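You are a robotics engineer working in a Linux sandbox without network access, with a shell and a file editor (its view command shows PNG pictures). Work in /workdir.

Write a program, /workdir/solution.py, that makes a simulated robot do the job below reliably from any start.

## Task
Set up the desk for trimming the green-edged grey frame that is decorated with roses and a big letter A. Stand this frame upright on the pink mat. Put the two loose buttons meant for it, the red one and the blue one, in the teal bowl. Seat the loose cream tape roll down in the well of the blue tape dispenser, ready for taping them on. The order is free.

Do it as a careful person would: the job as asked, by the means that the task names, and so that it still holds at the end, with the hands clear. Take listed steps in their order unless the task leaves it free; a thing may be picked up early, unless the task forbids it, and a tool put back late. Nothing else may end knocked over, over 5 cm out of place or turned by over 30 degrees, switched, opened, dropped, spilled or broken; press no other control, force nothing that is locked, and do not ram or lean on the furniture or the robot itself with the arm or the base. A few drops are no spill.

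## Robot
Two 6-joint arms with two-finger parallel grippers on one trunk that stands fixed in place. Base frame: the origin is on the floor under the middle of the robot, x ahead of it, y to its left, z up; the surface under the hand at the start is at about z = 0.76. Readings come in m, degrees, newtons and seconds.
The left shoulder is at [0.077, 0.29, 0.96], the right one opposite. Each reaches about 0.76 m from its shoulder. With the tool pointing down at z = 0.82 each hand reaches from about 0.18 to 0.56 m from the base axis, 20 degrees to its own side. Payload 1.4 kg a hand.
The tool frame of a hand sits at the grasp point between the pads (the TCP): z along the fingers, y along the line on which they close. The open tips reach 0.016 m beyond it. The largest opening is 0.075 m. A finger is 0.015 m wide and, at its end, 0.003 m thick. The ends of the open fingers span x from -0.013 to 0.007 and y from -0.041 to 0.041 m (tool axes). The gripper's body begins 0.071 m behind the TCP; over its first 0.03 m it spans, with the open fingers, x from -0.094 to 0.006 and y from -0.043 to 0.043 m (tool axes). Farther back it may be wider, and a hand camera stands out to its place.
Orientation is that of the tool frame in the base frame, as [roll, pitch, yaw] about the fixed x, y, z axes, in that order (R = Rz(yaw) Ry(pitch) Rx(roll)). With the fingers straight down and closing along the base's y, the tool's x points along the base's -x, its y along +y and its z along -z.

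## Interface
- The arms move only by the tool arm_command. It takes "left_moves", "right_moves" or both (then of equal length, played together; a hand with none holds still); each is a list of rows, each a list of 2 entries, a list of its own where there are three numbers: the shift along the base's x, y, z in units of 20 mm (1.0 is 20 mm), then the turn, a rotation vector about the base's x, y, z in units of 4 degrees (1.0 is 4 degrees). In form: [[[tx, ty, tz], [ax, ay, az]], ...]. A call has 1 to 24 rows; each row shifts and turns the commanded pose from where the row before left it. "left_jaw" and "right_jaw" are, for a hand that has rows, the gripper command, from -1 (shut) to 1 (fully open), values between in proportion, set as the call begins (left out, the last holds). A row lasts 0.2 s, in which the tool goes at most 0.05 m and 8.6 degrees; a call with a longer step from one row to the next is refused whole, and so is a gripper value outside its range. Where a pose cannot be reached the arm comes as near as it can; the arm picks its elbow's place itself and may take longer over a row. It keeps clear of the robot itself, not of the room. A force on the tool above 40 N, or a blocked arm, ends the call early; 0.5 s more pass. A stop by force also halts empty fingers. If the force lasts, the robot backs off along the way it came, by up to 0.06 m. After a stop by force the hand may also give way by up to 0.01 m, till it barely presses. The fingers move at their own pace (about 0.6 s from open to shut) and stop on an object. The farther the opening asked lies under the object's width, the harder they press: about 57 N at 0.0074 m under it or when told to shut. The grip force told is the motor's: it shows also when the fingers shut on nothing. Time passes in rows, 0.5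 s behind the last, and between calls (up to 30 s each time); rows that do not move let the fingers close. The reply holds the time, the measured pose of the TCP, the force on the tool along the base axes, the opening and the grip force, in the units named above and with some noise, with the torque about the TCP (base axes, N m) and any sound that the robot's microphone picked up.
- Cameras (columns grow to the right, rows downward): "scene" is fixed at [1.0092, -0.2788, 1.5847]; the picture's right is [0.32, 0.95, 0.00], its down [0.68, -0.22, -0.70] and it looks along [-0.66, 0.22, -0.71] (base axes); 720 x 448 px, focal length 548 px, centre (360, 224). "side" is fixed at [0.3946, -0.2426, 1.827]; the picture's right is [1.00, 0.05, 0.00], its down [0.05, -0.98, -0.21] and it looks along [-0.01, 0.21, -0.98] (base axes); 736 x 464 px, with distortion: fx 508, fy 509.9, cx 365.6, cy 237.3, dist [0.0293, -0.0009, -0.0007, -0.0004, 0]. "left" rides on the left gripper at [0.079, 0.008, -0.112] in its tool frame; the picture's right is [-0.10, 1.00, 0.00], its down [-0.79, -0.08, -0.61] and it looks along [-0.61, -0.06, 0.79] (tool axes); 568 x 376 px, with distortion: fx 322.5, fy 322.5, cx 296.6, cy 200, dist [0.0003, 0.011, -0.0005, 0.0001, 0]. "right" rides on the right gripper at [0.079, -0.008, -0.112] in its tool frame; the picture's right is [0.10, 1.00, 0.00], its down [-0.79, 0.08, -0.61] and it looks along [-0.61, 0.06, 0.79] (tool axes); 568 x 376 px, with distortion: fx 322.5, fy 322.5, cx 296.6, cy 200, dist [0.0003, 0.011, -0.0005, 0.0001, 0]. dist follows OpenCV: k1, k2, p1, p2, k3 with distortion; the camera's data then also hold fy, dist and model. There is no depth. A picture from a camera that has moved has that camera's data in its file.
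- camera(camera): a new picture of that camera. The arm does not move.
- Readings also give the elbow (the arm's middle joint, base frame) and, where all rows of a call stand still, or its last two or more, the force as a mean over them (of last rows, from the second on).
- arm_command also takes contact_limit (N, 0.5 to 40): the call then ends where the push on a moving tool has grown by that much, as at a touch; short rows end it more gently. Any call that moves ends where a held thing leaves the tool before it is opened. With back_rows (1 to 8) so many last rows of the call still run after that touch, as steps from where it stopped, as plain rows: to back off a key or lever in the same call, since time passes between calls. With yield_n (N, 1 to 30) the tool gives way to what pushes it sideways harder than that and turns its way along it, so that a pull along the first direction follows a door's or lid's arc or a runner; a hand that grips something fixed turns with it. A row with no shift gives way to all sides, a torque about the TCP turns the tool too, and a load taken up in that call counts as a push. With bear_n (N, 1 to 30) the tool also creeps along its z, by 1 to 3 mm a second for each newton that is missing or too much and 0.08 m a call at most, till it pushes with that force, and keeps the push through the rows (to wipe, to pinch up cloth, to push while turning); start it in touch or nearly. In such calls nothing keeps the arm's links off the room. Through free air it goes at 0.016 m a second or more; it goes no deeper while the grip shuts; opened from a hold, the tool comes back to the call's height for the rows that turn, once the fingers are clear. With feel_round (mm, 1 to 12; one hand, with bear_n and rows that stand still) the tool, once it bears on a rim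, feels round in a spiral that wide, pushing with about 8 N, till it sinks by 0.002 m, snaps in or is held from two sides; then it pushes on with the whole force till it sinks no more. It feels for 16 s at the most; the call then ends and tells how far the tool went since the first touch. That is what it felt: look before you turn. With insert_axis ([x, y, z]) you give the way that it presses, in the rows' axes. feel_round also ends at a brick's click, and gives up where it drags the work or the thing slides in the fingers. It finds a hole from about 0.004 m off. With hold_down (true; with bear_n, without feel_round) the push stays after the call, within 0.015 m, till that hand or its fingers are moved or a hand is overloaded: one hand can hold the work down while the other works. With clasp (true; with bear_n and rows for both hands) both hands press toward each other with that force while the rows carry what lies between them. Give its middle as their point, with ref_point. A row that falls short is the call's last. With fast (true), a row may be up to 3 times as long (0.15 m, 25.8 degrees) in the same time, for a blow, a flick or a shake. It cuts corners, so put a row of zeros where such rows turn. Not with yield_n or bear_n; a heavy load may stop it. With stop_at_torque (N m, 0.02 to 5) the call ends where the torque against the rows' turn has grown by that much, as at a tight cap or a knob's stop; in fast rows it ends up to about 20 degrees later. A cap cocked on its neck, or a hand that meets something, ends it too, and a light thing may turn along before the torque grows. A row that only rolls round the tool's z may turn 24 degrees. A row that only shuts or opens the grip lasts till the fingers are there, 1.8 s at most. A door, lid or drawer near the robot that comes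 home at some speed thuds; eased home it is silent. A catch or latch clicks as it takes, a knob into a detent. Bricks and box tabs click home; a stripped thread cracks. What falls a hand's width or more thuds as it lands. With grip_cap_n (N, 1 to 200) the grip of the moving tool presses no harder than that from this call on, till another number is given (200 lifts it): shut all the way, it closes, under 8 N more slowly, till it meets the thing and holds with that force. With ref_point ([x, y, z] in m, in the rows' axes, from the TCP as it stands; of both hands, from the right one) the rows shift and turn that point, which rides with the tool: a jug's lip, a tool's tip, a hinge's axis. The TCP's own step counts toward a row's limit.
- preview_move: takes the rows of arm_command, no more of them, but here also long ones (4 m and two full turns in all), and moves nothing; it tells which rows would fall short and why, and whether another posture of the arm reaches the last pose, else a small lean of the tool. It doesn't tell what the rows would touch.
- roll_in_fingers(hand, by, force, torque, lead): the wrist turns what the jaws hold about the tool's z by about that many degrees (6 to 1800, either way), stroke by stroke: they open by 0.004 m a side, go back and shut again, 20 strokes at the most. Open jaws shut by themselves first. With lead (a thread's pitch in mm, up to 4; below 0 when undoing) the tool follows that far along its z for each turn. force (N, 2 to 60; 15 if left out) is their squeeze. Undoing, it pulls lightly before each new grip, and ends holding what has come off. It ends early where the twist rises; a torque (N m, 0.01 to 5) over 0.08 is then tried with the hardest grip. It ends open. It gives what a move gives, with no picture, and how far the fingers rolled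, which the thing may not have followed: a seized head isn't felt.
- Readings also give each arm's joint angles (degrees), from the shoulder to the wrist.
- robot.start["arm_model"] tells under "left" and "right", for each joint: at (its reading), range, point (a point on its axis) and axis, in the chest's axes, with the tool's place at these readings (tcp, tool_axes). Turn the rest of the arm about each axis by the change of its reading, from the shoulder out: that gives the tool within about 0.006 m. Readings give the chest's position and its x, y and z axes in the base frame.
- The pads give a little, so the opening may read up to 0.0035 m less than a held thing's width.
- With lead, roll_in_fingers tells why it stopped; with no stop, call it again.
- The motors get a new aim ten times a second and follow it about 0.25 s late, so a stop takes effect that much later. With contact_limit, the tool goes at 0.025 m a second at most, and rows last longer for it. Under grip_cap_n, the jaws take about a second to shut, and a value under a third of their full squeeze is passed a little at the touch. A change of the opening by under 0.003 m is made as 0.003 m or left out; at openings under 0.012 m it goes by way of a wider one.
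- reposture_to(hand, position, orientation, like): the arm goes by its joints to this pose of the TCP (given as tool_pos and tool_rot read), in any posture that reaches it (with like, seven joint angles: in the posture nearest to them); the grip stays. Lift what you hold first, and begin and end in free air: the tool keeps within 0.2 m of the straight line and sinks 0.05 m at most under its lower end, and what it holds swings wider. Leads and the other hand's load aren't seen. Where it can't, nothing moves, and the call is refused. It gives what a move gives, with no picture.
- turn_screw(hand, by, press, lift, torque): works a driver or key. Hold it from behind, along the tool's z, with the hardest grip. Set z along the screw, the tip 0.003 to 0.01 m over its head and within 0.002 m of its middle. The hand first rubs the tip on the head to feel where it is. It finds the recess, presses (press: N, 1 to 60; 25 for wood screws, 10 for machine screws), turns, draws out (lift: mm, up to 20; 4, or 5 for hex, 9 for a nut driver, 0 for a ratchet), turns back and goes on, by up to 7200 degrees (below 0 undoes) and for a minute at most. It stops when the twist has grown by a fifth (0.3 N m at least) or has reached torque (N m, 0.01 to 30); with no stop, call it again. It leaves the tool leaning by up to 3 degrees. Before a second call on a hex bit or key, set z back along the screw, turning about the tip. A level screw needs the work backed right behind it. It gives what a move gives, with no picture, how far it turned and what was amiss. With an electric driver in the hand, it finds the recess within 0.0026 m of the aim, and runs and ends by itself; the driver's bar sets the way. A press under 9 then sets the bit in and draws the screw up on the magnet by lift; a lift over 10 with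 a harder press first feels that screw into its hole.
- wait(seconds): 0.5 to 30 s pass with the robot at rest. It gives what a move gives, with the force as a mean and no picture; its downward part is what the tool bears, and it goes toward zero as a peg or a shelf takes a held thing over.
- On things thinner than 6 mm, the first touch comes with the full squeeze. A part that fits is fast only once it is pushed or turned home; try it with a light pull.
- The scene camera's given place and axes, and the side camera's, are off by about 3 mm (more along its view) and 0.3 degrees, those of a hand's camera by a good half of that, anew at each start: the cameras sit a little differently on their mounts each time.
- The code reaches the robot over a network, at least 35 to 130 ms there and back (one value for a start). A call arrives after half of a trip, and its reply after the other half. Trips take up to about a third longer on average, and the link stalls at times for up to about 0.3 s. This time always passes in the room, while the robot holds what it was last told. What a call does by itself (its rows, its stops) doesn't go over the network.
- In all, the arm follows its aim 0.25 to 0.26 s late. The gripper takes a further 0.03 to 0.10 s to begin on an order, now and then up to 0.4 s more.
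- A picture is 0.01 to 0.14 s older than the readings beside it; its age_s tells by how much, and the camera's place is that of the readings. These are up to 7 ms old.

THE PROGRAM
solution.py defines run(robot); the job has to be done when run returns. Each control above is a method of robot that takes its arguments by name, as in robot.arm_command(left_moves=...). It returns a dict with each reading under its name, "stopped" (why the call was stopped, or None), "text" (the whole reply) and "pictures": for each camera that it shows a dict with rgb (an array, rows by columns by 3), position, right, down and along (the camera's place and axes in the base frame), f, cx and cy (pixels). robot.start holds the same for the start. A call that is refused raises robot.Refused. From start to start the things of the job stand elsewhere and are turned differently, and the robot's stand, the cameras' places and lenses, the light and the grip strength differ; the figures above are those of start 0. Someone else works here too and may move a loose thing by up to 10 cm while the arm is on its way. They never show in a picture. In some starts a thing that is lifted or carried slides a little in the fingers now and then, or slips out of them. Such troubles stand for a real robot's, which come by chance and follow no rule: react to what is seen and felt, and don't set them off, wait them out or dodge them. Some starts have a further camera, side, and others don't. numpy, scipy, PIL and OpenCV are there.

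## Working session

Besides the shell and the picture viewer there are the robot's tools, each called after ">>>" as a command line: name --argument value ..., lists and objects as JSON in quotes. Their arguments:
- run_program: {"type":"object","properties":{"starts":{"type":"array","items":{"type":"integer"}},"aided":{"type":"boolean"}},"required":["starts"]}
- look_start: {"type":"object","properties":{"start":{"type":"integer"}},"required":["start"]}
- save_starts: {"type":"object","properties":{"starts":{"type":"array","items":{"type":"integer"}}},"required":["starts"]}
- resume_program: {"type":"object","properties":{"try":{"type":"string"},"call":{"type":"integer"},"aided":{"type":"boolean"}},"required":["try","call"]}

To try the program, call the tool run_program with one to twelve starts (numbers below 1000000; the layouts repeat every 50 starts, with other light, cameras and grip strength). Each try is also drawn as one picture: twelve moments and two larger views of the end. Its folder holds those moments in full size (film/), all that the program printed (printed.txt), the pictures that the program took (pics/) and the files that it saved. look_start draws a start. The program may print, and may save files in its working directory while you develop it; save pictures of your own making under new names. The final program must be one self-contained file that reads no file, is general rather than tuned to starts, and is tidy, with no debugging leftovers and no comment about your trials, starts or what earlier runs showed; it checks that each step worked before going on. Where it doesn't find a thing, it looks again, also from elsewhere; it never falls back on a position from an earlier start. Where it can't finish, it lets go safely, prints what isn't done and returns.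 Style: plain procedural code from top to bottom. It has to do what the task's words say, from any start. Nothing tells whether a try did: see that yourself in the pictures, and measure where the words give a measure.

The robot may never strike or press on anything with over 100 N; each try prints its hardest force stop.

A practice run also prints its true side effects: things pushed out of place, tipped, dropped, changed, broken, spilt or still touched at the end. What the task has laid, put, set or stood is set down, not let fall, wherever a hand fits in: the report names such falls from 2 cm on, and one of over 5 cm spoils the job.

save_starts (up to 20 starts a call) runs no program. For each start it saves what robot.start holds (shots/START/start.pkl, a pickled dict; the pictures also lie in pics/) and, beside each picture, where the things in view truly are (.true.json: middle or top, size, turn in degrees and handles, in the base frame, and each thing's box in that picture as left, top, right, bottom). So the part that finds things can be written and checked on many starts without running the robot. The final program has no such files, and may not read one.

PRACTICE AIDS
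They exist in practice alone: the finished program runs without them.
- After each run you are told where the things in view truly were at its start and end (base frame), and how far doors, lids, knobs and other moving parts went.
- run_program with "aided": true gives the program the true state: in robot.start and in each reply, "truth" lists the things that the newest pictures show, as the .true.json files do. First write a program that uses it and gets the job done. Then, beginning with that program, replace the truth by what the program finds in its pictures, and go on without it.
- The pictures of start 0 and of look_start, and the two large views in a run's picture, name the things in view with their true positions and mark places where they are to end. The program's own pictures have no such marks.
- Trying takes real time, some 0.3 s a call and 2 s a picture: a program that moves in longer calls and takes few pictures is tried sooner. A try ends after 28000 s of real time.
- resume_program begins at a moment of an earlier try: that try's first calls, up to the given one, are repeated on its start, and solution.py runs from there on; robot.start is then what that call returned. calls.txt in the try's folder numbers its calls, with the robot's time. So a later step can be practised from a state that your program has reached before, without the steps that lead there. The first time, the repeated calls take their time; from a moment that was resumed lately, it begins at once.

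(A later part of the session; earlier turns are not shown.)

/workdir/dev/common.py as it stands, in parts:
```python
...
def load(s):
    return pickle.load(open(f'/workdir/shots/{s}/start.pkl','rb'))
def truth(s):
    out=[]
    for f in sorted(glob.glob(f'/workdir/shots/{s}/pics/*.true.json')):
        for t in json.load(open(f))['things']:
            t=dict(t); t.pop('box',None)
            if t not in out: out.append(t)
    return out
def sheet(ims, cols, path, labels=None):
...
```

View /workdir/tmp/s.png

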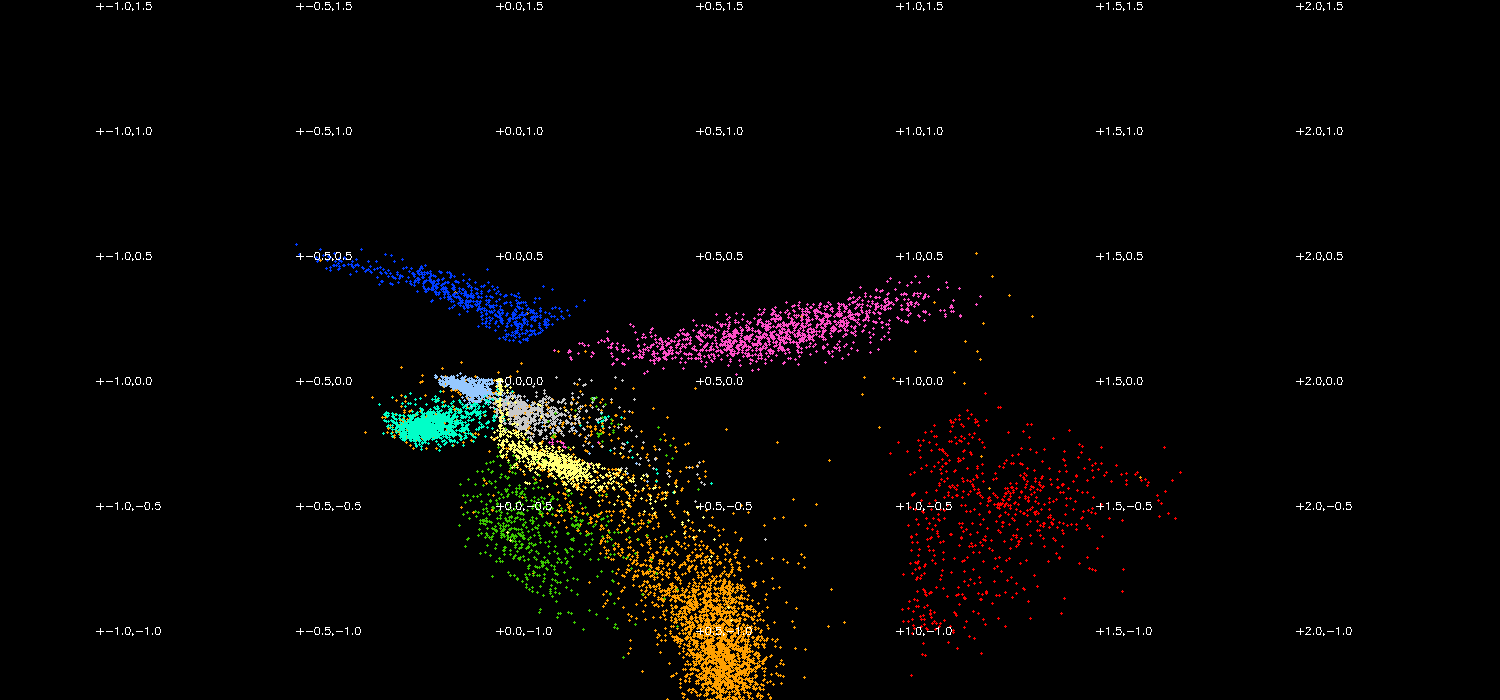

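```bash
cd /workdir; ls; ls dev; wc -l dev/*.py; cat dev/common.py dev/kin.py
```

```text
dev
pics
runs
shots
solution.py
start0
tmp
__pycache__
base0.py
base1.py
common.py
kin.py
reg.py
regall.py
sh.py
t1.py
t10.py
t10h.py
t11.py
t2.py
t3.py
t4.py
t5.py
t6.py
t7.py
t8.py
t9.py
   39 dev/base0.py
   80 dev/base1.py
   59 dev/common.py
   43 dev/kin.py
   79 dev/reg.py
   16 dev/regall.py
    7 dev/sh.py
   13 dev/t1.py
   35 dev/t10.py
    7 dev/t10h.py
   38 dev/t11.py
   24 dev/t2.py
   38 dev/t3.py
   39 dev/t4.py
   12 dev/t5.py
    8 dev/t6.py
   18 dev/t7.py
   22 dev/t8.py
   28 dev/t9.py
  605 total
import pickle, json, glob, os
import numpy as np, cv2
def load(s):
    return pickle.load(open(f'/workdir/shots/{s}/start.pkl','rb'))
def truth(s):
    out=[]
    for f in sorted(glob.glob(f'/workdir/shots/{s}/pics/*.true.json')):
        for t in json.load(open(f))['things']:
            t=dict(t); t.pop('box',None)
            if t not in out: out.append(t)
    return out
def sheet(ims, cols, path, labels=None):
    h=max(i.shape[0] for i in ims); w=max(i.shape[1] for i in ims)
    rows=(len(ims)+cols-1)//cols
    S=np.zeros((rows*h,cols*w,3),np.uint8)
    for k,i in enumerate(ims):
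        i=np.ascontiguousarray(i).copy()
        if i.ndim==2: i=np.dstack([i]*3)
        if labels is not None: cv2.putText(i,str(labels[k]),(4,16),cv2.FONT_HERSHEY_SIMPLEX,0.55,(255,255,0),2)
        S[(k//cols)*h:(k//cols)*h+i.shape[0],(k%cols)*w:(k%cols)*w+i.shape[1]]=i
    cv2.imwrite(path,S[:,:,::-1])
def camR(p): return np.array([p['right'],p['down'],p['along']]).T
def proj(p,X,R=None,t=None):
    R=camR(p) if R is None else R; t=np.asarray(p['position']) if t is None else t
    c=(np.asarray(X,float)-t)@R
    x=c[...,0]/c[...,2]; y=c[...,1]/c[...,2]
    if 'dist' in p and p['dist'] is not None:
        k1,k2,p1,p2,k3=p['dist']; r2=x*x+y*y; g=1+k1*r2+k2*r2*r2+k3*r2**3
        x,y=x*g+2*p1*x*y+p2*(r2+2*x*x), y*g+p1*(r2+2*y*y)+2*p2*x*y
    uv=np.stack([p['f']*x+p['cx'],p.get('fy',p['f'])*y+p['cy']],-1)
    uv[c[...,2]<0.01]=-1e4
    return uv
def deskframe(s):
    t=[t for t in truth(s) if t['name']=='tape dispenser'][0]
    a=np.radians(t['yaw']+90); R=np.array([[np.cos(a),-np.sin(a),0],[np.sin(a),np.cos(a),0],[0,0,1]])
    return R,np.array([t['centre'][0],t['centre'][1],0.76])
def ortho(p,fr,res=0.001,xr=(-0.27,0.40),yr=(-0.5,0.6),R=None,t=None):
    xs=np.arange(xr[0],xr[1],res); ys=np.arange(yr[0],yr[1],res)
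    X,Y=np.meshgrid(xs,ys,indexing='ij')
    P=np.stack([X,Y,0*X],-1)@fr[0].T+fr[1]
    uv=proj(p,P,R,t).astype(np.float32)
    return cv2.remap(p['rgb'],uv[...,0],uv[...,1],cv2.INTER_CUBIC)
def plane_view(p,o,ex,ey,xr,yr,res=0.00025,grid=0.01):
    xs=np.arange(xr[0],xr[1],res); ys=np.arange(yr[1],yr[0],-res)
    X,Y=np.meshgrid(xs,ys)
    P=np.asarray(o)+X[...,None]*np.asarray(ex)+Y[...,None]*np.asarray(ey)
    uv=proj(p,P,p.get('R'),p.get('t')).astype(np.float32)
    im=cv2.remap(p['rgb'],uv[...,0],uv[...,1],cv2.INTER_CUBIC)
    if grid:
        for gx in np.arange(np.ceil(xr[0]/grid),xr[1]/grid):
            for gy in np.arange(np.ceil(yr[0]/grid),yr[1]/grid):
                cv2.circle(im,(int(round((gx*grid-xr[0])/res)),int(round((yr[1]-gy*grid)/res))),2 if (gx==0 or gy==0) else 1,(0,255,255) if (gx==0 or gy==0) else (0,0,255),-1)
    return im
def ray(p,uv):
    R=p.get('R',camR(p)); d=R@np.array([(uv[0]-p['cx'])/p['f'],(uv[1]-p['cy'])/p.get('fy',p['f']),1]); return p.get('t',p['position']),d/np.linalg.norm(d)
def tri(obs):
    A=np.zeros((3,3)); b=np.zeros(3); rs=[ray(p,uv) for p,uv in obs]
    for t,d in rs: M=np.eye(3)-np.outer(d,d); A+=M; b+=M@t
    X=np.linalg.solve(A,b); return X,[round(1000*np.linalg.norm(np.cross(X-t,d)),1) for t,d in rs]
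import numpy as np
from scipy.spatial.transform import Rotation as Rot
J=[0,1,3,4,5,6]
def poe(m,q):
    R=np.eye(3); t=np.zeros(3)
    for k,j in enumerate(J):
        a=np.array(m['axis'][j]); a/=np.linalg.norm(a); p=np.array(m['point'][j])
        r=Rot.from_rotvec(a*np.radians(q[k]-m['at'][j])).as_matrix()
        t=t+R@(p-r@p); R=R@r
    return R@np.array(m['tcp'])+t+[0,0,0.96], R@np.array(m['tool_axes']).T
SIDE={'left':1.0,'right':-1.0}
L1,L2,L3,L4,CR,BEND=0.264,0.2522,0.0739,0.1664,0.044,13.76
LO=np.array([-148,-88,2,-88,2,-118.]); HI=np.array([173,118,175,88,178,118.])
def fk(h,q,links=False):
    s=SIDE[h]; q=np.radians(np.asarray(q,float))
    az=-s*q[...,0]; z0=np.zeros_like(az)
    e=np.stack([np.cos(az),np.sin(az),z0],-1); n=np.stack([-np.sin(az),np.cos(az),z0],-1); up=np.array([0,0,1.])
    d=lambda a: np.sin(a)[...,None]*e+np.cos(a)[...,None]*up
    S=np.array([0.06,0.3*s,0.96])+0.02*e
    E=S+L1*d(q[...,1]); W=E+L2*d(q[...,1]+q[...,2]-np.radians(BEND))
    ph=q[...,1]+q[...,2]+q[...,3]; u=d(ph); V=W+L3*u; x0=d(ph+np.pi/2)
    b=(s*(q[...,4]-np.pi/2))[...,None]
    z=np.cos(b)*u+np.sin(b)*n; y0=np.cos(b)*n-np.sin(b)*u
    c=(-s*q[...,5])[...,None]
    x=np.cos(c)*x0+np.sin(c)*y0; y=np.cos(c)*y0-np.sin(c)*x0
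    P=V+L4*z+CR*x; R=np.stack([x,y,z],-1)
    return (P,R,(S,E,W,V)) if links else (P,R)
def ik(h,P,R):
    s=SIDE[h]; P=np.asarray(P,float); x,z=R[...,0],R[...,2]
    V=P-L4*z-CR*x-np.array([0.06,0.3*s,0.96])
    az=np.arctan2(V[...,1],V[...,0]); z0=np.zeros_like(az)
    e=np.stack([np.cos(az),np.sin(az),z0],-1); n=np.stack([-np.sin(az),np.cos(az),z0],-1); up=np.array([0,0,1.])
    d=lambda a: np.sin(a)[...,None]*e+np.cos(a)[...,None]*up
    b=np.arcsin(np.clip((z*n).sum(-1),-1,1)); ph=np.arctan2((z*e).sum(-1),z[...,2]+z0)%(2*np.pi)
    r=np.hypot(V[...,0],V[...,1])-0.02-L3*np.sin(ph); hh=V[...,2]-L3*np.cos(ph)
    with np.errstate(invalid='ignore'):
        el=np.arccos((r*r+hh*hh-L1*L1-L2*L2)/(2*L1*L2))
    q2=np.arctan2(r,hh)-np.arctan2(L2*np.sin(el),L1+L2*np.cos(el)); q3=el+np.radians(BEND)
    x0=d(ph+np.pi/2); y0=np.cos(b)[...,None]*n-np.sin(b)[...,None]*d(ph)
    c=np.arctan2((x*y0).sum(-1),(x*x0).sum(-1))
    return np.degrees(np.stack([-s*az,q2,q3,ph-q2-q3,np.pi/2+s*b,-s*c],-1))
def margin(q):
    return np.nan_to_num(np.minimum(q-LO,HI-q).min(-1),nan=-99)
```

```bash
cd /workdir; cat dev/reg.py dev/base1.py dev/regall.py
```

```text
import numpy as np, cv2
from scipy.spatial.transform import Rotation as Rot
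from common import proj, camR
DESK=0.76
RES=0.0015; X0,Y0=0.0,-0.7; NX,NY=680,950
GX,GY=np.meshgrid(X0+RES*np.arange(NX),Y0+RES*np.arange(NY),indexing='ij')
GRID=np.stack([GX,GY,np.full_like(GX,DESK)],-1)
def blur(a,s): return cv2.GaussianBlur(a,(0,0),s)
def flat_mask(rgb):
    f=blur(rgb.astype(np.float32),0.8)+1; r,g,b=f[...,0],f[...,1],f[...,2]
    return (r>45)&(r>1.08*g)&(r>1.3*b)&((r>1.9*b)|(r>130))
def grain(p,R,t,box=None):
    G=GRID if box is None else GRID[box]
    uv=proj(p,G,R,t).astype(np.float32)
    rgb=p['rgb'].astype(np.float32)
    lum=rgb[...,1]*0.7+rgb[...,2]*0.15+rgb[...,0]*0.15
    d=np.linalg.norm(G-t,axis=-1); foot=d*d/(t[2]-DESK)/p['f']
    near=np.median(foot[(uv[...,0]>0)&(uv[...,0]<rgb.shape[1])&(uv[...,1]>0)&(uv[...,1]<rgb.shape[0])])
    if near<RES: lum=blur(lum,0.5*RES/near)
    a=np.log(cv2.remap(lum,uv[...,0],uv[...,1],cv2.INTER_CUBIC).clip(0)+10)
    m=cv2.morphologyEx(flat_mask(p['rgb']).astype(np.uint8),cv2.MORPH_CLOSE,np.ones((7,7),np.uint8))
    m=cv2.erode(m,np.ones((3,3),np.uint8),borderValue=0)
    w=(cv2.remap(m,uv[...,0],uv[...,1],cv2.INTER_NEAREST)*(foot<0.005)).astype(np.float32)
    sm=lambda x,s: blur(x*w,s)/(blur(w,s)+1e-4)
    hp=sm(a,0.9)-sm(a,3.5)
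    return (hp/np.sqrt(sm(hp*hp,5)+0.008**2)*w).astype(np.float32),w
def shift_jac(P,t):
    d=P-t; k=np.stack([np.eye(3)[0]-np.outer(d[:,0]/d[:,2],[0,0,1]),np.eye(3)[1]-np.outer(d[:,1]/d[:,2],[0,0,1])],1)
    return np.concatenate([k,np.cross(d[:,None,:],k)],-1)
def view_box(p,R,t):
    uv=proj(p,GRID[::8,::8],R,t); d=np.linalg.norm(GRID[::8,::8]-t,axis=-1)
    i,j=np.nonzero((uv[...,0]>0)&(uv[...,0]<p['rgb'].shape[1])&(uv[...,1]>0)&(uv[...,1]<p['rgb'].shape[0])&(d*d/(t[2]-DESK)/p['f']<0.005))
    return np.s_[max(0,i.min()*8-16):i.max()*8+16,max(0,j.min()*8-16):j.max()*8+16]
def set_mat(p):
    GRID[...,2]=DESK
    uv=proj(p,GRID).astype(np.float32); f=blur(cv2.remap(p['rgb'],uv[...,0],uv[...,1],cv2.INTER_LINEAR).astype(np.float32),1)
    m=((f[...,0]>1.25*f[...,1])&(f[...,2]>f[...,1]*0.97)&(f[...,0]>150)).astype(np.uint8)
    m=cv2.morphologyEx(m,cv2.MORPH_CLOSE,np.ones((5,5),np.uint8))
    n,l,st,_=cv2.connectedComponentsWithStats(m); k=1+np.argmax(st[1:,4])
    GRID[...,2]+=0.002*blur((l==k).astype(np.float32),1.5)
def register(p,ref,R,t,st=0.012,sr=0.06,dbg=None,stages=((30,12),(12,12))):
    rng=np.random.default_rng(0); A,Aw=ref; R0,t0=R,t
    sig=np.array([st]*3+[sr]*3)
    for S,half in stages:
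        box=view_box(p,R,t); B,Bw=grain(p,R,t,box); a=np.pad(A,S)[box[0].start:,box[1].start:]; aw=Aw[box]; G=GRID[box]
        maps=[];P=[]
        for i in range(half,B.shape[0]-half,half):
            for j in range(half,B.shape[1]-half,half):
                s=np.s_[i-half:i+half,j-half:j+half]
                if (Bw[s]*aw[s]).mean()<0.6: continue
                maps.append(cv2.matchTemplate(a[i-half:i+half+2*S,j-half:j+half+2*S],B[s],cv2.TM_CCOEFF_NORMED)); P.append(G[i,j])
        if len(P)<8: return None
        M=np.maximum(np.array(maps),0)**2; P=np.array(P); Jm=shift_jac(P,t)/RES; idx=np.arange(len(P))
        def score(X,M):
            d=np.rint(X@Jm.reshape(-1,6).T).astype(int).reshape(len(X),-1,2)+S
            ok=((d>=0)&(d<=2*S)).all(-1); d=d.clip(0,2*S)
            return (M[idx,d[...,0],d[...,1]]*ok).mean(1)
        best=M.reshape(len(P),-1).argmax(1); D=np.stack(np.unravel_index(best,M.shape[1:]),-1)-S
        pr=(M.max((1,2))-M.mean((1,2)))**2
        pick=rng.choice(len(P),(3000,3),p=pr/pr.sum()); Jp=Jm[pick].reshape(-1,6,6)
        X=np.linalg.solve(Jp.transpose(0,2,1)@Jp+np.diag(1/sig**2),Jp.transpose(0,2,1)@D[pick].reshape(-1,6,1))[...,0]
        Lc=np.linalg.cholesky(np.linalg.inv(np.einsum('pab,pac->bc',Jm,Jm)/len(P)+np.diag(1/sig**2)*4))
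        for wd in (2,1,0.5):
            Md=np.array([cv2.dilate(m,np.ones((3,3),np.uint8)) for m in M]) if wd>1 else M
            for it in range(3):
                X=X[np.argsort(-score(X,Md))[:30]]
                X=np.concatenate([X,X[rng.integers(len(X),size=400)]+rng.normal(size=(400,6))@Lc.T*wd*0.5])
        x=X[np.argmax(score(X,M))]; t=t+x[:3]; R=Rot.from_rotvec(x[3:]).as_matrix()@R
    box=view_box(p,R,t); a=A[box]; aw=Aw[box]; G=GRID[box]
    for it in range(5):
        B,Bw=grain(p,R,t,box); w=cv2.erode(aw*Bw,np.ones((3,3),np.uint8))
        c=blur(a*B*w,7)/np.sqrt(blur(a*a*w,7)*blur(B*B*w,7)+1e-4)
        ww=w*np.clip((c-0.35)/0.4,0,1); sel=ww>0
        gx,gy=np.gradient((a+B)/2,RES)
        Jr=np.einsum('pa,pab->pb',np.stack([gx[sel],gy[sel]],-1),shift_jac(G[sel],t))
        H=(Jr*ww[sel,None]).T@Jr; x=np.linalg.solve(H+np.diag(1/sig**2),(Jr*ww[sel,None]).T@(B-a)[sel])*1.3
        t=t+x[:3]; R=Rot.from_rotvec(x[3:]).as_matrix()@R
    if dbg is not None: dbg.append((a,B,ww))
    return R,t,H,ww.sum()/max(w.sum(),1),ww.sum()*RES*RES
import sys; sys.path.insert(0,'/workdir/dev')
import time, pickle, os
import numpy as np, cv2
from kin import *
np.set_printoptions(precision=2, suppress=True, linewidth=200)
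def unit(v):
    v=np.asarray(v,float); return v/np.linalg.norm(v)
def rpy(r): return Rot.from_euler('xyz', r, degrees=True).as_matrix()
def toolR(z, y):
    z=unit(z); y=np.asarray(y,float); y=unit(y-z*(y@z)); return np.column_stack([np.cross(y,z),y,z])
class S: pass
def say(*a):
    with open('say.txt','a') as f: print(*a,file=f)
LOG=[]; MOV=[]
def qm(h,r=None): return np.array((r or S.r)[h+'_joint angles'])[J]
def init(robot):
    S.robot=robot; S.r=robot.start; LOG.clear(); MOV.clear()
    S.q={h:qm(h) for h in ('left','right')}
def rows_of(h,qs):
    P,R=fk(h,np.array(qs))
    return [[((P[i+1]-P[i])/0.02).tolist(),(np.degrees(Rot.from_matrix(R[i+1]@R[i].T).as_rotvec())/4).tolist()] for i in range(len(qs)-1)]
def send(h,qs,tag='',**kw):
    rows=rows_of(h,[S.q[h]]+list(qs)); q0=S.q[h]; m0=qm(h); t0=S.r['time']
    for i in range(0,len(rows),24):
        S.r=S.robot.arm_command(**{h+'_moves':rows[i:i+24]},**kw)
    S.q[h]=np.array(qs[-1])
    MOV.append((tag,h,q0,S.q[h],m0,qm(h),S.r))
    say(tag,h,len(rows),f"dt={S.r['time']-t0:.1f}",'q',S.q[h],'dq',S.q[h]-q0,'lag',qm(h)-S.q[h],'F',S.r[h+'_contact_force'],S.r['stopped'],S.r[h+'_finger_gap'])
    return S.r
def moveq(h,q,step=0.03,astep=6,**kw):
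    q0=S.q[h]; P,R=fk(h,np.linspace(q0,q,21))
    L=np.linalg.norm(np.diff(P,axis=0),axis=1).max()*20; A=max(np.degrees(Rot.from_matrix(R[i+1]@R[i].T).magnitude()) for i in range(20))*20
    n=int(max(1,np.ceil(L/step),np.ceil(A/astep)))
    return send(h,np.linspace(q0,q,n+1)[1:],**kw)
def goto(h,p,R,**kw):
    q=ik(h,p,R)
    if margin(q)<1.5: print('unreachable',p,q); return None
    return moveq(h,q,**kw)
def line(h,p,R=None,step=0.01,astep=5,**kw):
    p0,R0=fk(h,S.q[h]); R=R0 if R is None else R; w=Rot.from_matrix(R@R0.T).as_rotvec(); p=np.asarray(p,float)
    n=int(max(1,np.ceil(np.linalg.norm(p-p0)/step),np.ceil(np.degrees(np.linalg.norm(w))/astep)))
    qs=[ik(h,p0+(p-p0)*k/n,Rot.from_rotvec(w*k/n).as_matrix()@R0) for k in range(1,n+1)]
    if margin(np.array(qs)).min()<1: print('unreachable line',p,qs[-1]); return None
    return send(h,qs,**kw)
def jaw(h,v,n=1,**kw):
    return send(h,[S.q[h]]*n,tag='jaw',**{h+'_jaw':v},**kw)
def snap(c,tag=''):
    r=S.robot.camera(camera=c)
    LOG.append((tag,c,r['pictures'][c],S.r,dict(S.q),r.get('truth')))
    return r
def dump():
    pickle.dump((S.robot.start,LOG,MOV),open('log.pkl','wb'))
def tru(name,r=None):
    return [t for t in (r or S.robot.start)['truth'] if t['name']==name]
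def mount(h):
    p=S.robot.start['pictures'][h]; P=np.array(S.robot.start[h+'_tool_pos']); R=rpy(S.robot.start[h+'_tool_rot'])
    U,_,Vt=np.linalg.svd(R.T@np.array([p['right'],p['down'],p['along']]).T)
    return U@Vt, R.T@(p['position']-P)
HP=np.array([[x,y,z] for x,y,z in [(0,.04,.016),(0,-.04,.016),(0,0,.016),(0,.05,-.03),(0,-.05,-.03),(-.04,.05,-.03),(-.04,-.05,-.03),(.01,.07,-.07),(.01,-.07,-.07),(-.1,.07,-.07),(-.1,-.07,-.07),(-.05,0,-.07),(.1,.02,-.1),(.1,-.02,-.1),(.05,0,-.11),(-.044,0,-.2)]])
def clear(h,q,obs):
    P,R=fk(h,q); X=P[...,None,:]+np.einsum('...ij,kj->...ki',R,HP)
    d=X[...,2]-0.76
    for c,r,top in obs:
        d=np.minimum(d,np.maximum(np.hypot(X[...,0]-c[0],X[...,1]-c[1])-r,X[...,2]-top))
    return d.min(-1)
def view(h,X,v,dist,obs,rng):
    cR,ct=mount(h); n=6000
    V=unit(v)+rng.normal(size=(n,3))*0.15; V/=np.linalg.norm(V,axis=1)[:,None]
    a=rng.normal(size=(n,3)); a-=V*(a*V).sum(1)[:,None]; a/=np.linalg.norm(a,axis=1)[:,None]
    Rc=np.stack([a,np.cross(V,a),V],-1)@Rot.from_rotvec([-0.3,0,0]).as_matrix()
    R=Rc@cR.T; dd=dist*rng.uniform(1,1.3,n); P=X-V*dd[:,None]-R@ct; q=ik(h,P,R); ok=margin(q)>5
    q=q[ok]; V=V[ok]; dd=dd[ok]; ok=clear(h,q,obs)>0.03
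    if not ok.any(): return None
    return q[ok][np.argmax(V[ok]@unit(v)-0.3*dd[ok])]
def safe_move(h,q,obs,rng):
    if clear(h,np.linspace(S.q[h],q,30),obs).min()>0.02: return moveq(h,q,step=0.04,astep=8)
    for k in range(3000):
        m=(S.q[h]+q)/2+rng.normal(size=6)*(10+k/100)
        if margin(m)>4 and m[1]>-25 and m[2]<120 and min(clear(h,np.linspace(S.q[h],m,30),obs).min(),clear(h,np.linspace(m,q,30),obs).min())>0.02:
            moveq(h,m,step=0.04,astep=8); return moveq(h,q,step=0.04,astep=8)
import sys
from common import *; import reg; from kin import *
np.set_printoptions(precision=1,suppress=True,linewidth=200)
run=sys.argv[1]
st,LOG,MOV=pickle.load(open(f'/workdir/runs/{run}/log.pkl','rb'))
sd=LOG[1][2]; reg.set_mat(sd); ref=reg.grain(sd,camR(sd),sd['position'])
out={}
for k,(tag,c,p,r,q,tr) in enumerate(LOG):
    if c not in SIDE: continue
    R0=camR(p); t0=p['position']; tcp=np.array(r[c+'_tool_pos'])
    res=reg.register(p,ref,R0,t0)
    if res is None: continue
    R,t,H,qual,area=res; dR=R@R0.T
    print(k,tag,c[0],f"d={(t+dR@(tcp-t0)-tcp)*1000} r={np.degrees(Rot.from_matrix(dR).as_rotvec())} q={qual:.2f} a={area*1e4:.0f}",np.round(q[c]))
    p=dict(p); p['R']=R; p['t']=t; p['qual']=qual; p['tag']=tag; p['cam']=c; p['truth']=tr; out[k]=p
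pickle.dump(out,open(f'/workdir/tmp/{run}_reg.pkl','wb'))
```

View /workdir/start0/pics/000_scene.png

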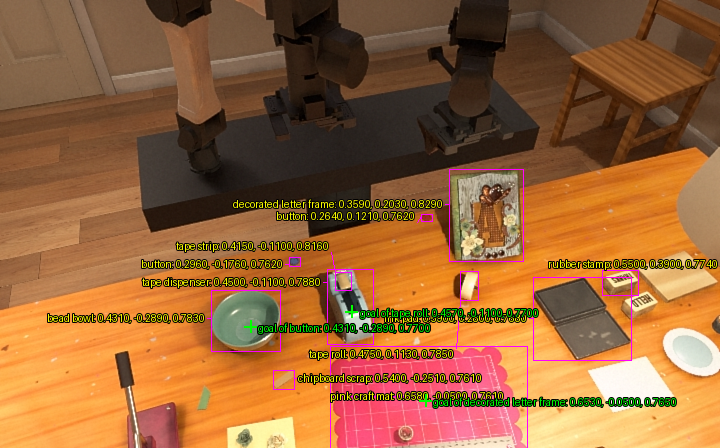

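```bash
cd /workdir/dev; cat t3.py t10.py t11.py sh.py; python3 -c "
from common import *
for t in truth(0): print(t)
ims=[load(s)['pictures'][c]['rgb'] for s in (1,2,3) for c in ('scene','side')]
sheet(ims,2,'/workdir/tmp/s.png')
"
```

```text
import sys
from common import *; from kin import *
from scipy.optimize import least_squares
np.set_printoptions(precision=2,suppress=True,linewidth=200)
def grav(h,q):
    P,R,(S,E,W,V)=fk(h,q,True); out=np.zeros(6)
    def U(q):
        P,R,(S,E,W,V)=fk(h,q,True); return 1.0*(S[2]+E[2])/2+1.0*(E[2]+W[2])/2+0.4*W[2]+0.4*V[2]+0.6*(V+0.06*R[:,2])[2]
    for i in range(6):
        d=np.zeros(6); d[i]=0.01; out[i]=-(U(q+d)-U(q-d))/np.radians(0.02)*9.81
    return out
for run in sys.argv[1:]:
  data=pickle.load(open(f'/workdir/tmp/{run}.pkl','rb'))
  for h in ('right','left'):
   for ref in (1,):
    D=[(p,r,o[ref],qc) for c,p,r,qc,o in data if c==h and o[ref] is not None and o[ref][3]>0.35]
    pre=[]
    for p,r,o,qc in D:
        q=np.array(r[h+'_joint angles'])[J]; P,R=fk(h,q); pre.append((q,R.T@(p['position']-P),R.T@camR(p),grav(h,q),qc[h]-q))
    for mode in ('off','off+sag','off+sag+tool','off+sag+tool+play','off+sag+tool+gain'):
        def res(x,raw=False):
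            out=[]
            for (p,r,o,qc),(q,ct,cR,g,lag) in zip(D,pre):
                qq=q+x[:6]
                if 'sag' in mode: qq=qq+x[6:12]*g
                if 'play' in mode: qq=qq+x[24:30]*np.tanh(lag/0.15)
                if 'gain' in mode: qq=qq+x[24:30]*np.sin(np.radians(q-[20,20,80,50,90,0]))
                P,R=fk(h,qq)
                if 'tool' in mode: P=P+R@x[18:21]*1e-3; R=R@Rot.from_rotvec(x[21:24],degrees=True).as_matrix()
                W=Rot.from_rotvec(x[15:18],degrees=True).as_matrix(); P=W@(P-[0.5,0,0.76])+[0.5,0,0.76]+x[12:15]*1e-3; R=W@R
                Rt=o[0]@cR.T; Pt=o[1]-Rt@ct
                out.append(np.r_[(Pt-P)*1e3,np.degrees(Rot.from_matrix(Rt@R.T).as_rotvec())])
            out=np.array(out)
            if raw: return out
            return np.r_[(out/[1,1,1,.2,.2,.2]).ravel(),x/np.r_[[3]*6,[1]*6,6,6,3,.2,.2,.4,[10]*3,[3]*3,[1]*6]]
        f=least_squares(res,np.zeros(30),loss='soft_l1'); x=f.x
        print(run,h,ref,len(D),mode,'rms',np.sqrt((res(x,True)**2).mean(0)))
        if 'tool' in mode: print('     off',x[:6],'sag',x[6:12],'world',x[12:18],'tool',x[18:24],'x',x[24:])
from common import *; from kin import *
LEAN=np.radians(39); s_=np.array([0,np.sin(LEAN),np.cos(LEAN)]); n_=np.array([0,-np.cos(LEAN),np.sin(LEAN)]); ex=np.array([1.,0,0])
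def pl(x,s,n): return np.array([0,-0.047,0])+x*ex+s*s_+n*n_
def Rz(a):
    a=np.asarray(a,float); c,s=np.cos(a),np.sin(a); o=np.zeros_like(a)
    return np.stack([np.stack([c,-s,o],-1),np.stack([s,c,o],-1),np.stack([o,o,o+1],-1)],-2)
HP=np.array([(0,.03,.016),(0,-.03,.016),(.01,.05,-.07),(.01,-.05,-.07),(-.097,.05,-.06),(-.097,-.05,-.06),(-.097,.045,-.095),(-.097,-.045,-.095),(.103,0,-.124),(.087,.016,-.124),(.087,-.016,-.124),(-.044,0,-.2)])
G=[]
for th in range(-90,91,15):
    t=np.radians(th); z=-np.cos(t)*s_+np.sin(t)*ex
    for x in ([-0.045,0.048] if abs(th)<=15 else [-0.047 if th>0 else 0.05]):
        for fl in (1,-1):
            y=fl*n_; R=np.column_stack([np.cross(y,z),y,z]); P=pl(x,0.152,0.0055)
            if (P+HP@R.T)[:,2].min()>0.012: G.append((th,x,fl,P,R))
GP=np.array([g[3] for g in G]); GR=np.array([g[4] for g in G])
foot=np.array([[-0.069,-0.047,0],[0.069,-0.047,0],[-0.023,0.062,0],[0.023,0.062,0]])
def feas(h,pos,yaw):
    A=Rz(yaw); P=pos[:,None]+np.einsum('nij,gj->ngi',A,GP); R=np.einsum('nij,gjk->ngik',A,GR)
    m=np.inf
    for d in (0*P,P*0+[0,0,0.035],-0.04*R[...,2]):
        q=ik(h,P+d,R); q2=q.copy(); q2[...,2]-=18; m=np.minimum(m,margin(q2))
    return m
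for s in range(40):
    T={t['name']:t for t in truth(s)}; M=T['pink craft mat']; F=T['decorated letter frame']
    u,v,a=np.meshgrid(np.arange(-0.09,0.091,0.01),np.arange(-0.05,0.02,0.005),np.radians(np.arange(0,360,10)),indexing='ij')
    c=np.stack([u,v,0*u],-1).reshape(-1,3); a=a.ravel(); fp=c[:,None]+np.einsum('nij,kj->nki',Rz(a),foot)
    ok=(np.abs(fp[...,0])<0.125).all(1)&(fp[...,1]>-0.078).all(1)&(fp[...,1]<0.055).all(1)&(np.hypot(c[:,0]-0.039,c[:,1]-0.045)>0.085)
    A=Rz(np.radians(M['yaw'])); c=c[ok]@A.T+M['centre']; a=a[ok]+np.radians(M['yaw'])
    ys=np.radians(np.arange(-180,180,15)); ys=np.r_[ys,np.radians(F['yaw'])]; res={}
    for h in SIDE:
        dst=feas(h,c,a).max(0); src=feas(h,np.tile(np.r_[F['centre'][:2],0.76],(len(ys),1)),ys)
        res[h]=(np.minimum(src,dst).max(1)>3,src.max(1)>3,(dst>3).sum())
    row=''.join('B' if l and r else 'L' if l else 'R' if r else 'l' if a else 'r' if b else '.' for l,r,a,b in zip(res['left'][0],res['right'][0],res['left'][1],res['right'][1]))
    print(f"{s:2d} {row[:-1]} {row[-1]} yaw {F['yaw']:5.0f} dst {res['left'][2]} {res['right'][2]}")
print(len(G))
from common import *
from t10h import *
rng=np.random.default_rng(0)
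cols={'desk':(255,160,0),'red':(255,0,0),'blue':(0,60,255),'teal':(0,255,200),'pink':(255,80,200),'disp':(150,200,255),'grey':(200,200,200),'green':(60,200,0),'roll':(255,255,120)}
im=np.zeros((700,1500,3),np.uint8); allp={k:[] for k in cols}
for s in range(40):
    T=truth(s); d=load(s); N={t['name']:t for t in T}; bs=[t for t in T if t['name']=='button']
    for c in ('scene','side'):
        p=d['pictures'][c]; rgb=cv2.GaussianBlur(p['rgb'].astype(np.float32),(0,0),0.6)
        def samp(X,sh=0):
            uv=np.rint(proj(p,np.array(X))+sh).astype(int); ok=(uv[:,0]>=0)&(uv[:,0]<rgb.shape[1])&(uv[:,1]>=0)&(uv[:,1]<rgb.shape[0]); return rgb[uv[ok,1],uv[ok,0]]
        # picture offset from the two buttons
        sh=[]
        for b in bs:
            u=proj(p,np.array([b['centre']]))[0]; pa=cv2.getRectSubPix(rgb,(17,17),tuple(u)); m=(pa[...,1]<0.33*pa[...,0])&(pa[...,0]>90)|(pa[...,2]>pa[...,0]*1.1)
            if 25<m.sum()<150:
                yy,xx=np.nonzero(m); sh.append([xx.mean()-8,yy.mean()-8]); v=pa[m]; allp['red' if v[:,0].mean()>v[:,2].mean() else 'blue']+=list(v[::6])
        if not sh: continue
        sh=np.mean(sh,0); A,o=deskframe(s)
        allp['desk']+=list(samp(np.c_[rng.uniform(-0.2,0.1,40),rng.uniform(-0.3,0.3,40),np.zeros(40)]@A.T+o,sh))
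        allp['teal']+=list(samp(np.c_[rng.uniform(-0.03,0.03,(15,2)),np.full(15,0.023)]+N['bead bowl']['centre'],sh))
        allp['pink']+=list(samp(np.c_[rng.uniform(-0.06,0.03,15),rng.uniform(-0.02,0.1,15),np.zeros(15)]@A.T+N['pink craft mat']['centre'],sh))
        allp['disp']+=list(samp(np.array([[x,y,0.055] for x in (0,0.015,0.03) for y in (-0.018,0.018)]+[[0.042,0,0.05]])@A.T+o,sh))
        F=N['decorated letter frame']; B=Rz(np.radians(F['yaw'])); Fo=np.r_[F['centre'][:2],0.76]; v=p['position']-Fo
        if (B@n_)@v/np.linalg.norm(v)>0.4:
            allp['grey']+=list(samp(np.array([pl(x,t,0.011) for x in (-0.048,-0.04,0.05) for t in (0.11,0.13,0.15)])@B.T+Fo,sh))
            sd=np.sign(B[:,0]@v); allp['green']+=list(samp(np.array([pl(sd*0.064,t,0.004) for t in np.linspace(0.05,0.16,9)])@B.T+Fo,sh))
        Rr=N['tape roll']; B=Rz(np.radians(Rr['yaw'])); v=B.T@(p['position']-Rr['centre']); a0=np.arctan2(v[1],v[2])
        allp['roll']+=list(samp(np.array([[0,0.0255*np.sin(a),0.0255*np.cos(a)] for a in a0+np.linspace(-1,1,9)])@B.T+Rr['centre'],sh))
for k,v in allp.items():
    v=np.array(v)+8; a=np.log(v[:,0]/v[:,1]); b=np.log(v[:,2]/v[:,1]); l=v.mean(1)
    print(k,len(v),'r/g',np.percentile(a,[5,25,50,75,95]).round(2),'b/g',np.percentile(b,[5,25,50,75,95]).round(2),'g',np.percentile(v[:,1]-8,[5,50,95]).round())
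    for x,y in zip(a,b): cv2.circle(im,(int(500+x*400),int(380-y*250)),1,cols[k],-1)
for x in np.arange(-1,2.5,0.5):
    for y in np.arange(-1.5,1.6,0.5): cv2.putText(im,f'+{x:.1f},{y:.1f}',(int(500+x*400)-5,int(380-y*250)+4),0,0.35,(255,255,255),1)
cv2.imwrite('/workdir/tmp/s.png',im[:,:,::-1])
p0,p1=load(0)['pictures']['scene'],load(1)['pictures']['scene']; sd=load(0)['pictures']['side']
print(tri([(p0,(147,209)),(p1,(872-720,172)),(sd,(234,452))]), tri([(p0,(539,127)),(p1,(1307-720,127))]),tri([(p0,(150,231)),(p1,(875-720,194))]),tri([(p0,(138,137)),(p1,(878-720,97)),(sd,(96,448))]))
import sys
from common import *
run=sys.argv[1]; cols=int(sys.argv[2]); names=sys.argv[3:]
fs=[]
for n in names: fs+=sorted(glob.glob(f'/workdir/runs/{run}*/pics/{n}*.png'))
ims=[cv2.imread(f)[:,:,::-1] for f in fs]
sheet(ims,cols,'/workdir/tmp/s.png',[os.path.basename(f) for f in fs])
{'name': 'decorated letter frame', 'centre': [0.359, 0.203, 0.829], 'size': [0.138, 0.124, 0.134], 'yaw': 79.0, 'tilt': 2, 'foot_top_z': [0.76, 0.898]}
{'name': 'pink craft mat', 'centre': [0.658, -0.05, 0.761], 'size': [0.292, 0.198, 0.002], 'yaw': -103.0, 'tilt': 0, 'foot_top_z': [0.76, 0.762]}
{'name': 'button', 'centre': [0.264, 0.121, 0.762], 'size': [0.022, 0.021, 0.004], 'yaw': -127.0, 'tilt': 0, 'foot_top_z': [0.76, 0.764]}
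{'name': 'bead bowl', 'centre': [0.431, -0.289, 0.783], 'size': [0.116, 0.113, 0.046], 'yaw': -86.0, 'tilt': 0, 'foot_top_z': [0.76, 0.806]}
{'name': 'button', 'centre': [0.296, -0.176, 0.762], 'size': [0.022, 0.021, 0.004], 'yaw': 26.0, 'tilt': 0, 'foot_top_z': [0.76, 0.764]}
{'name': 'tape roll', 'centre': [0.475, 0.113, 0.785], 'size': [0.033, 0.051, 0.051], 'yaw': 49.0, 'tilt': 0, 'foot_top_z': [0.76, 0.811]}
{'name': 'tape dispenser well', 'top': [0.457, -0.11, 0.77], 'size': [0.036, 0.058], 'yaw': -90.0}
{'name': 'frame strut', 'centre': [0.312, 0.208, 0.8], 'handles': [[0.302, 0.21, 0.772]], 'moves': 'turns', 'axis': [0.18, 0.98, 0.0], 'pivot': [0.331, 0.204, 0.85], 'now': 59.5, 'shut_open': [0.0, 60.0]}
{'name': 'tape strip', 'centre': [0.415, -0.11, 0.816], 'size': [0.019, 0.037, 0.0], 'yaw': -90.0, 'tilt': 0, 'foot_top_z': [0.816, 0.816]}
{'name': 'tape dispenser', 'centre': [0.45, -0.11, 0.788], 'size': [0.055, 0.116, 0.056], 'yaw': -90.0, 'tilt': 0, 'foot_top_z': [0.76, 0.816]}
{'name': 'ink pad', 'centre': [0.59, 0.28, 0.768], 'size': [0.11, 0.144, 0.016], 'yaw': -90.0, 'tilt': 0, 'foot_top_z': [0.76, 0.776]}
{'name': 'middle desk drawer', 'centre': [0.431, -0.05, 0.653], 'handles': [[0.226, -0.05, 0.672]], 'moves': 'slides', 'axis': [-1.0, 0.0, 0.0], 'now': 0.0, 'shut_open': [0.0, 0.32]}
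{'name': 'chipboard scrap', 'centre': [0.54, -0.251, 0.761], 'size': [0.042, 0.015, 0.002], 'yaw': -65.0, 'tilt': 0, 'foot_top_z': [0.76, 0.762]}
{'name': 'rubber stamp', 'centre': [0.55, 0.39, 0.774], 'size': [0.054, 0.028, 0.029], 'yaw': -90.0, 'tilt': 0, 'foot_top_z': [0.76, 0.789]}
```

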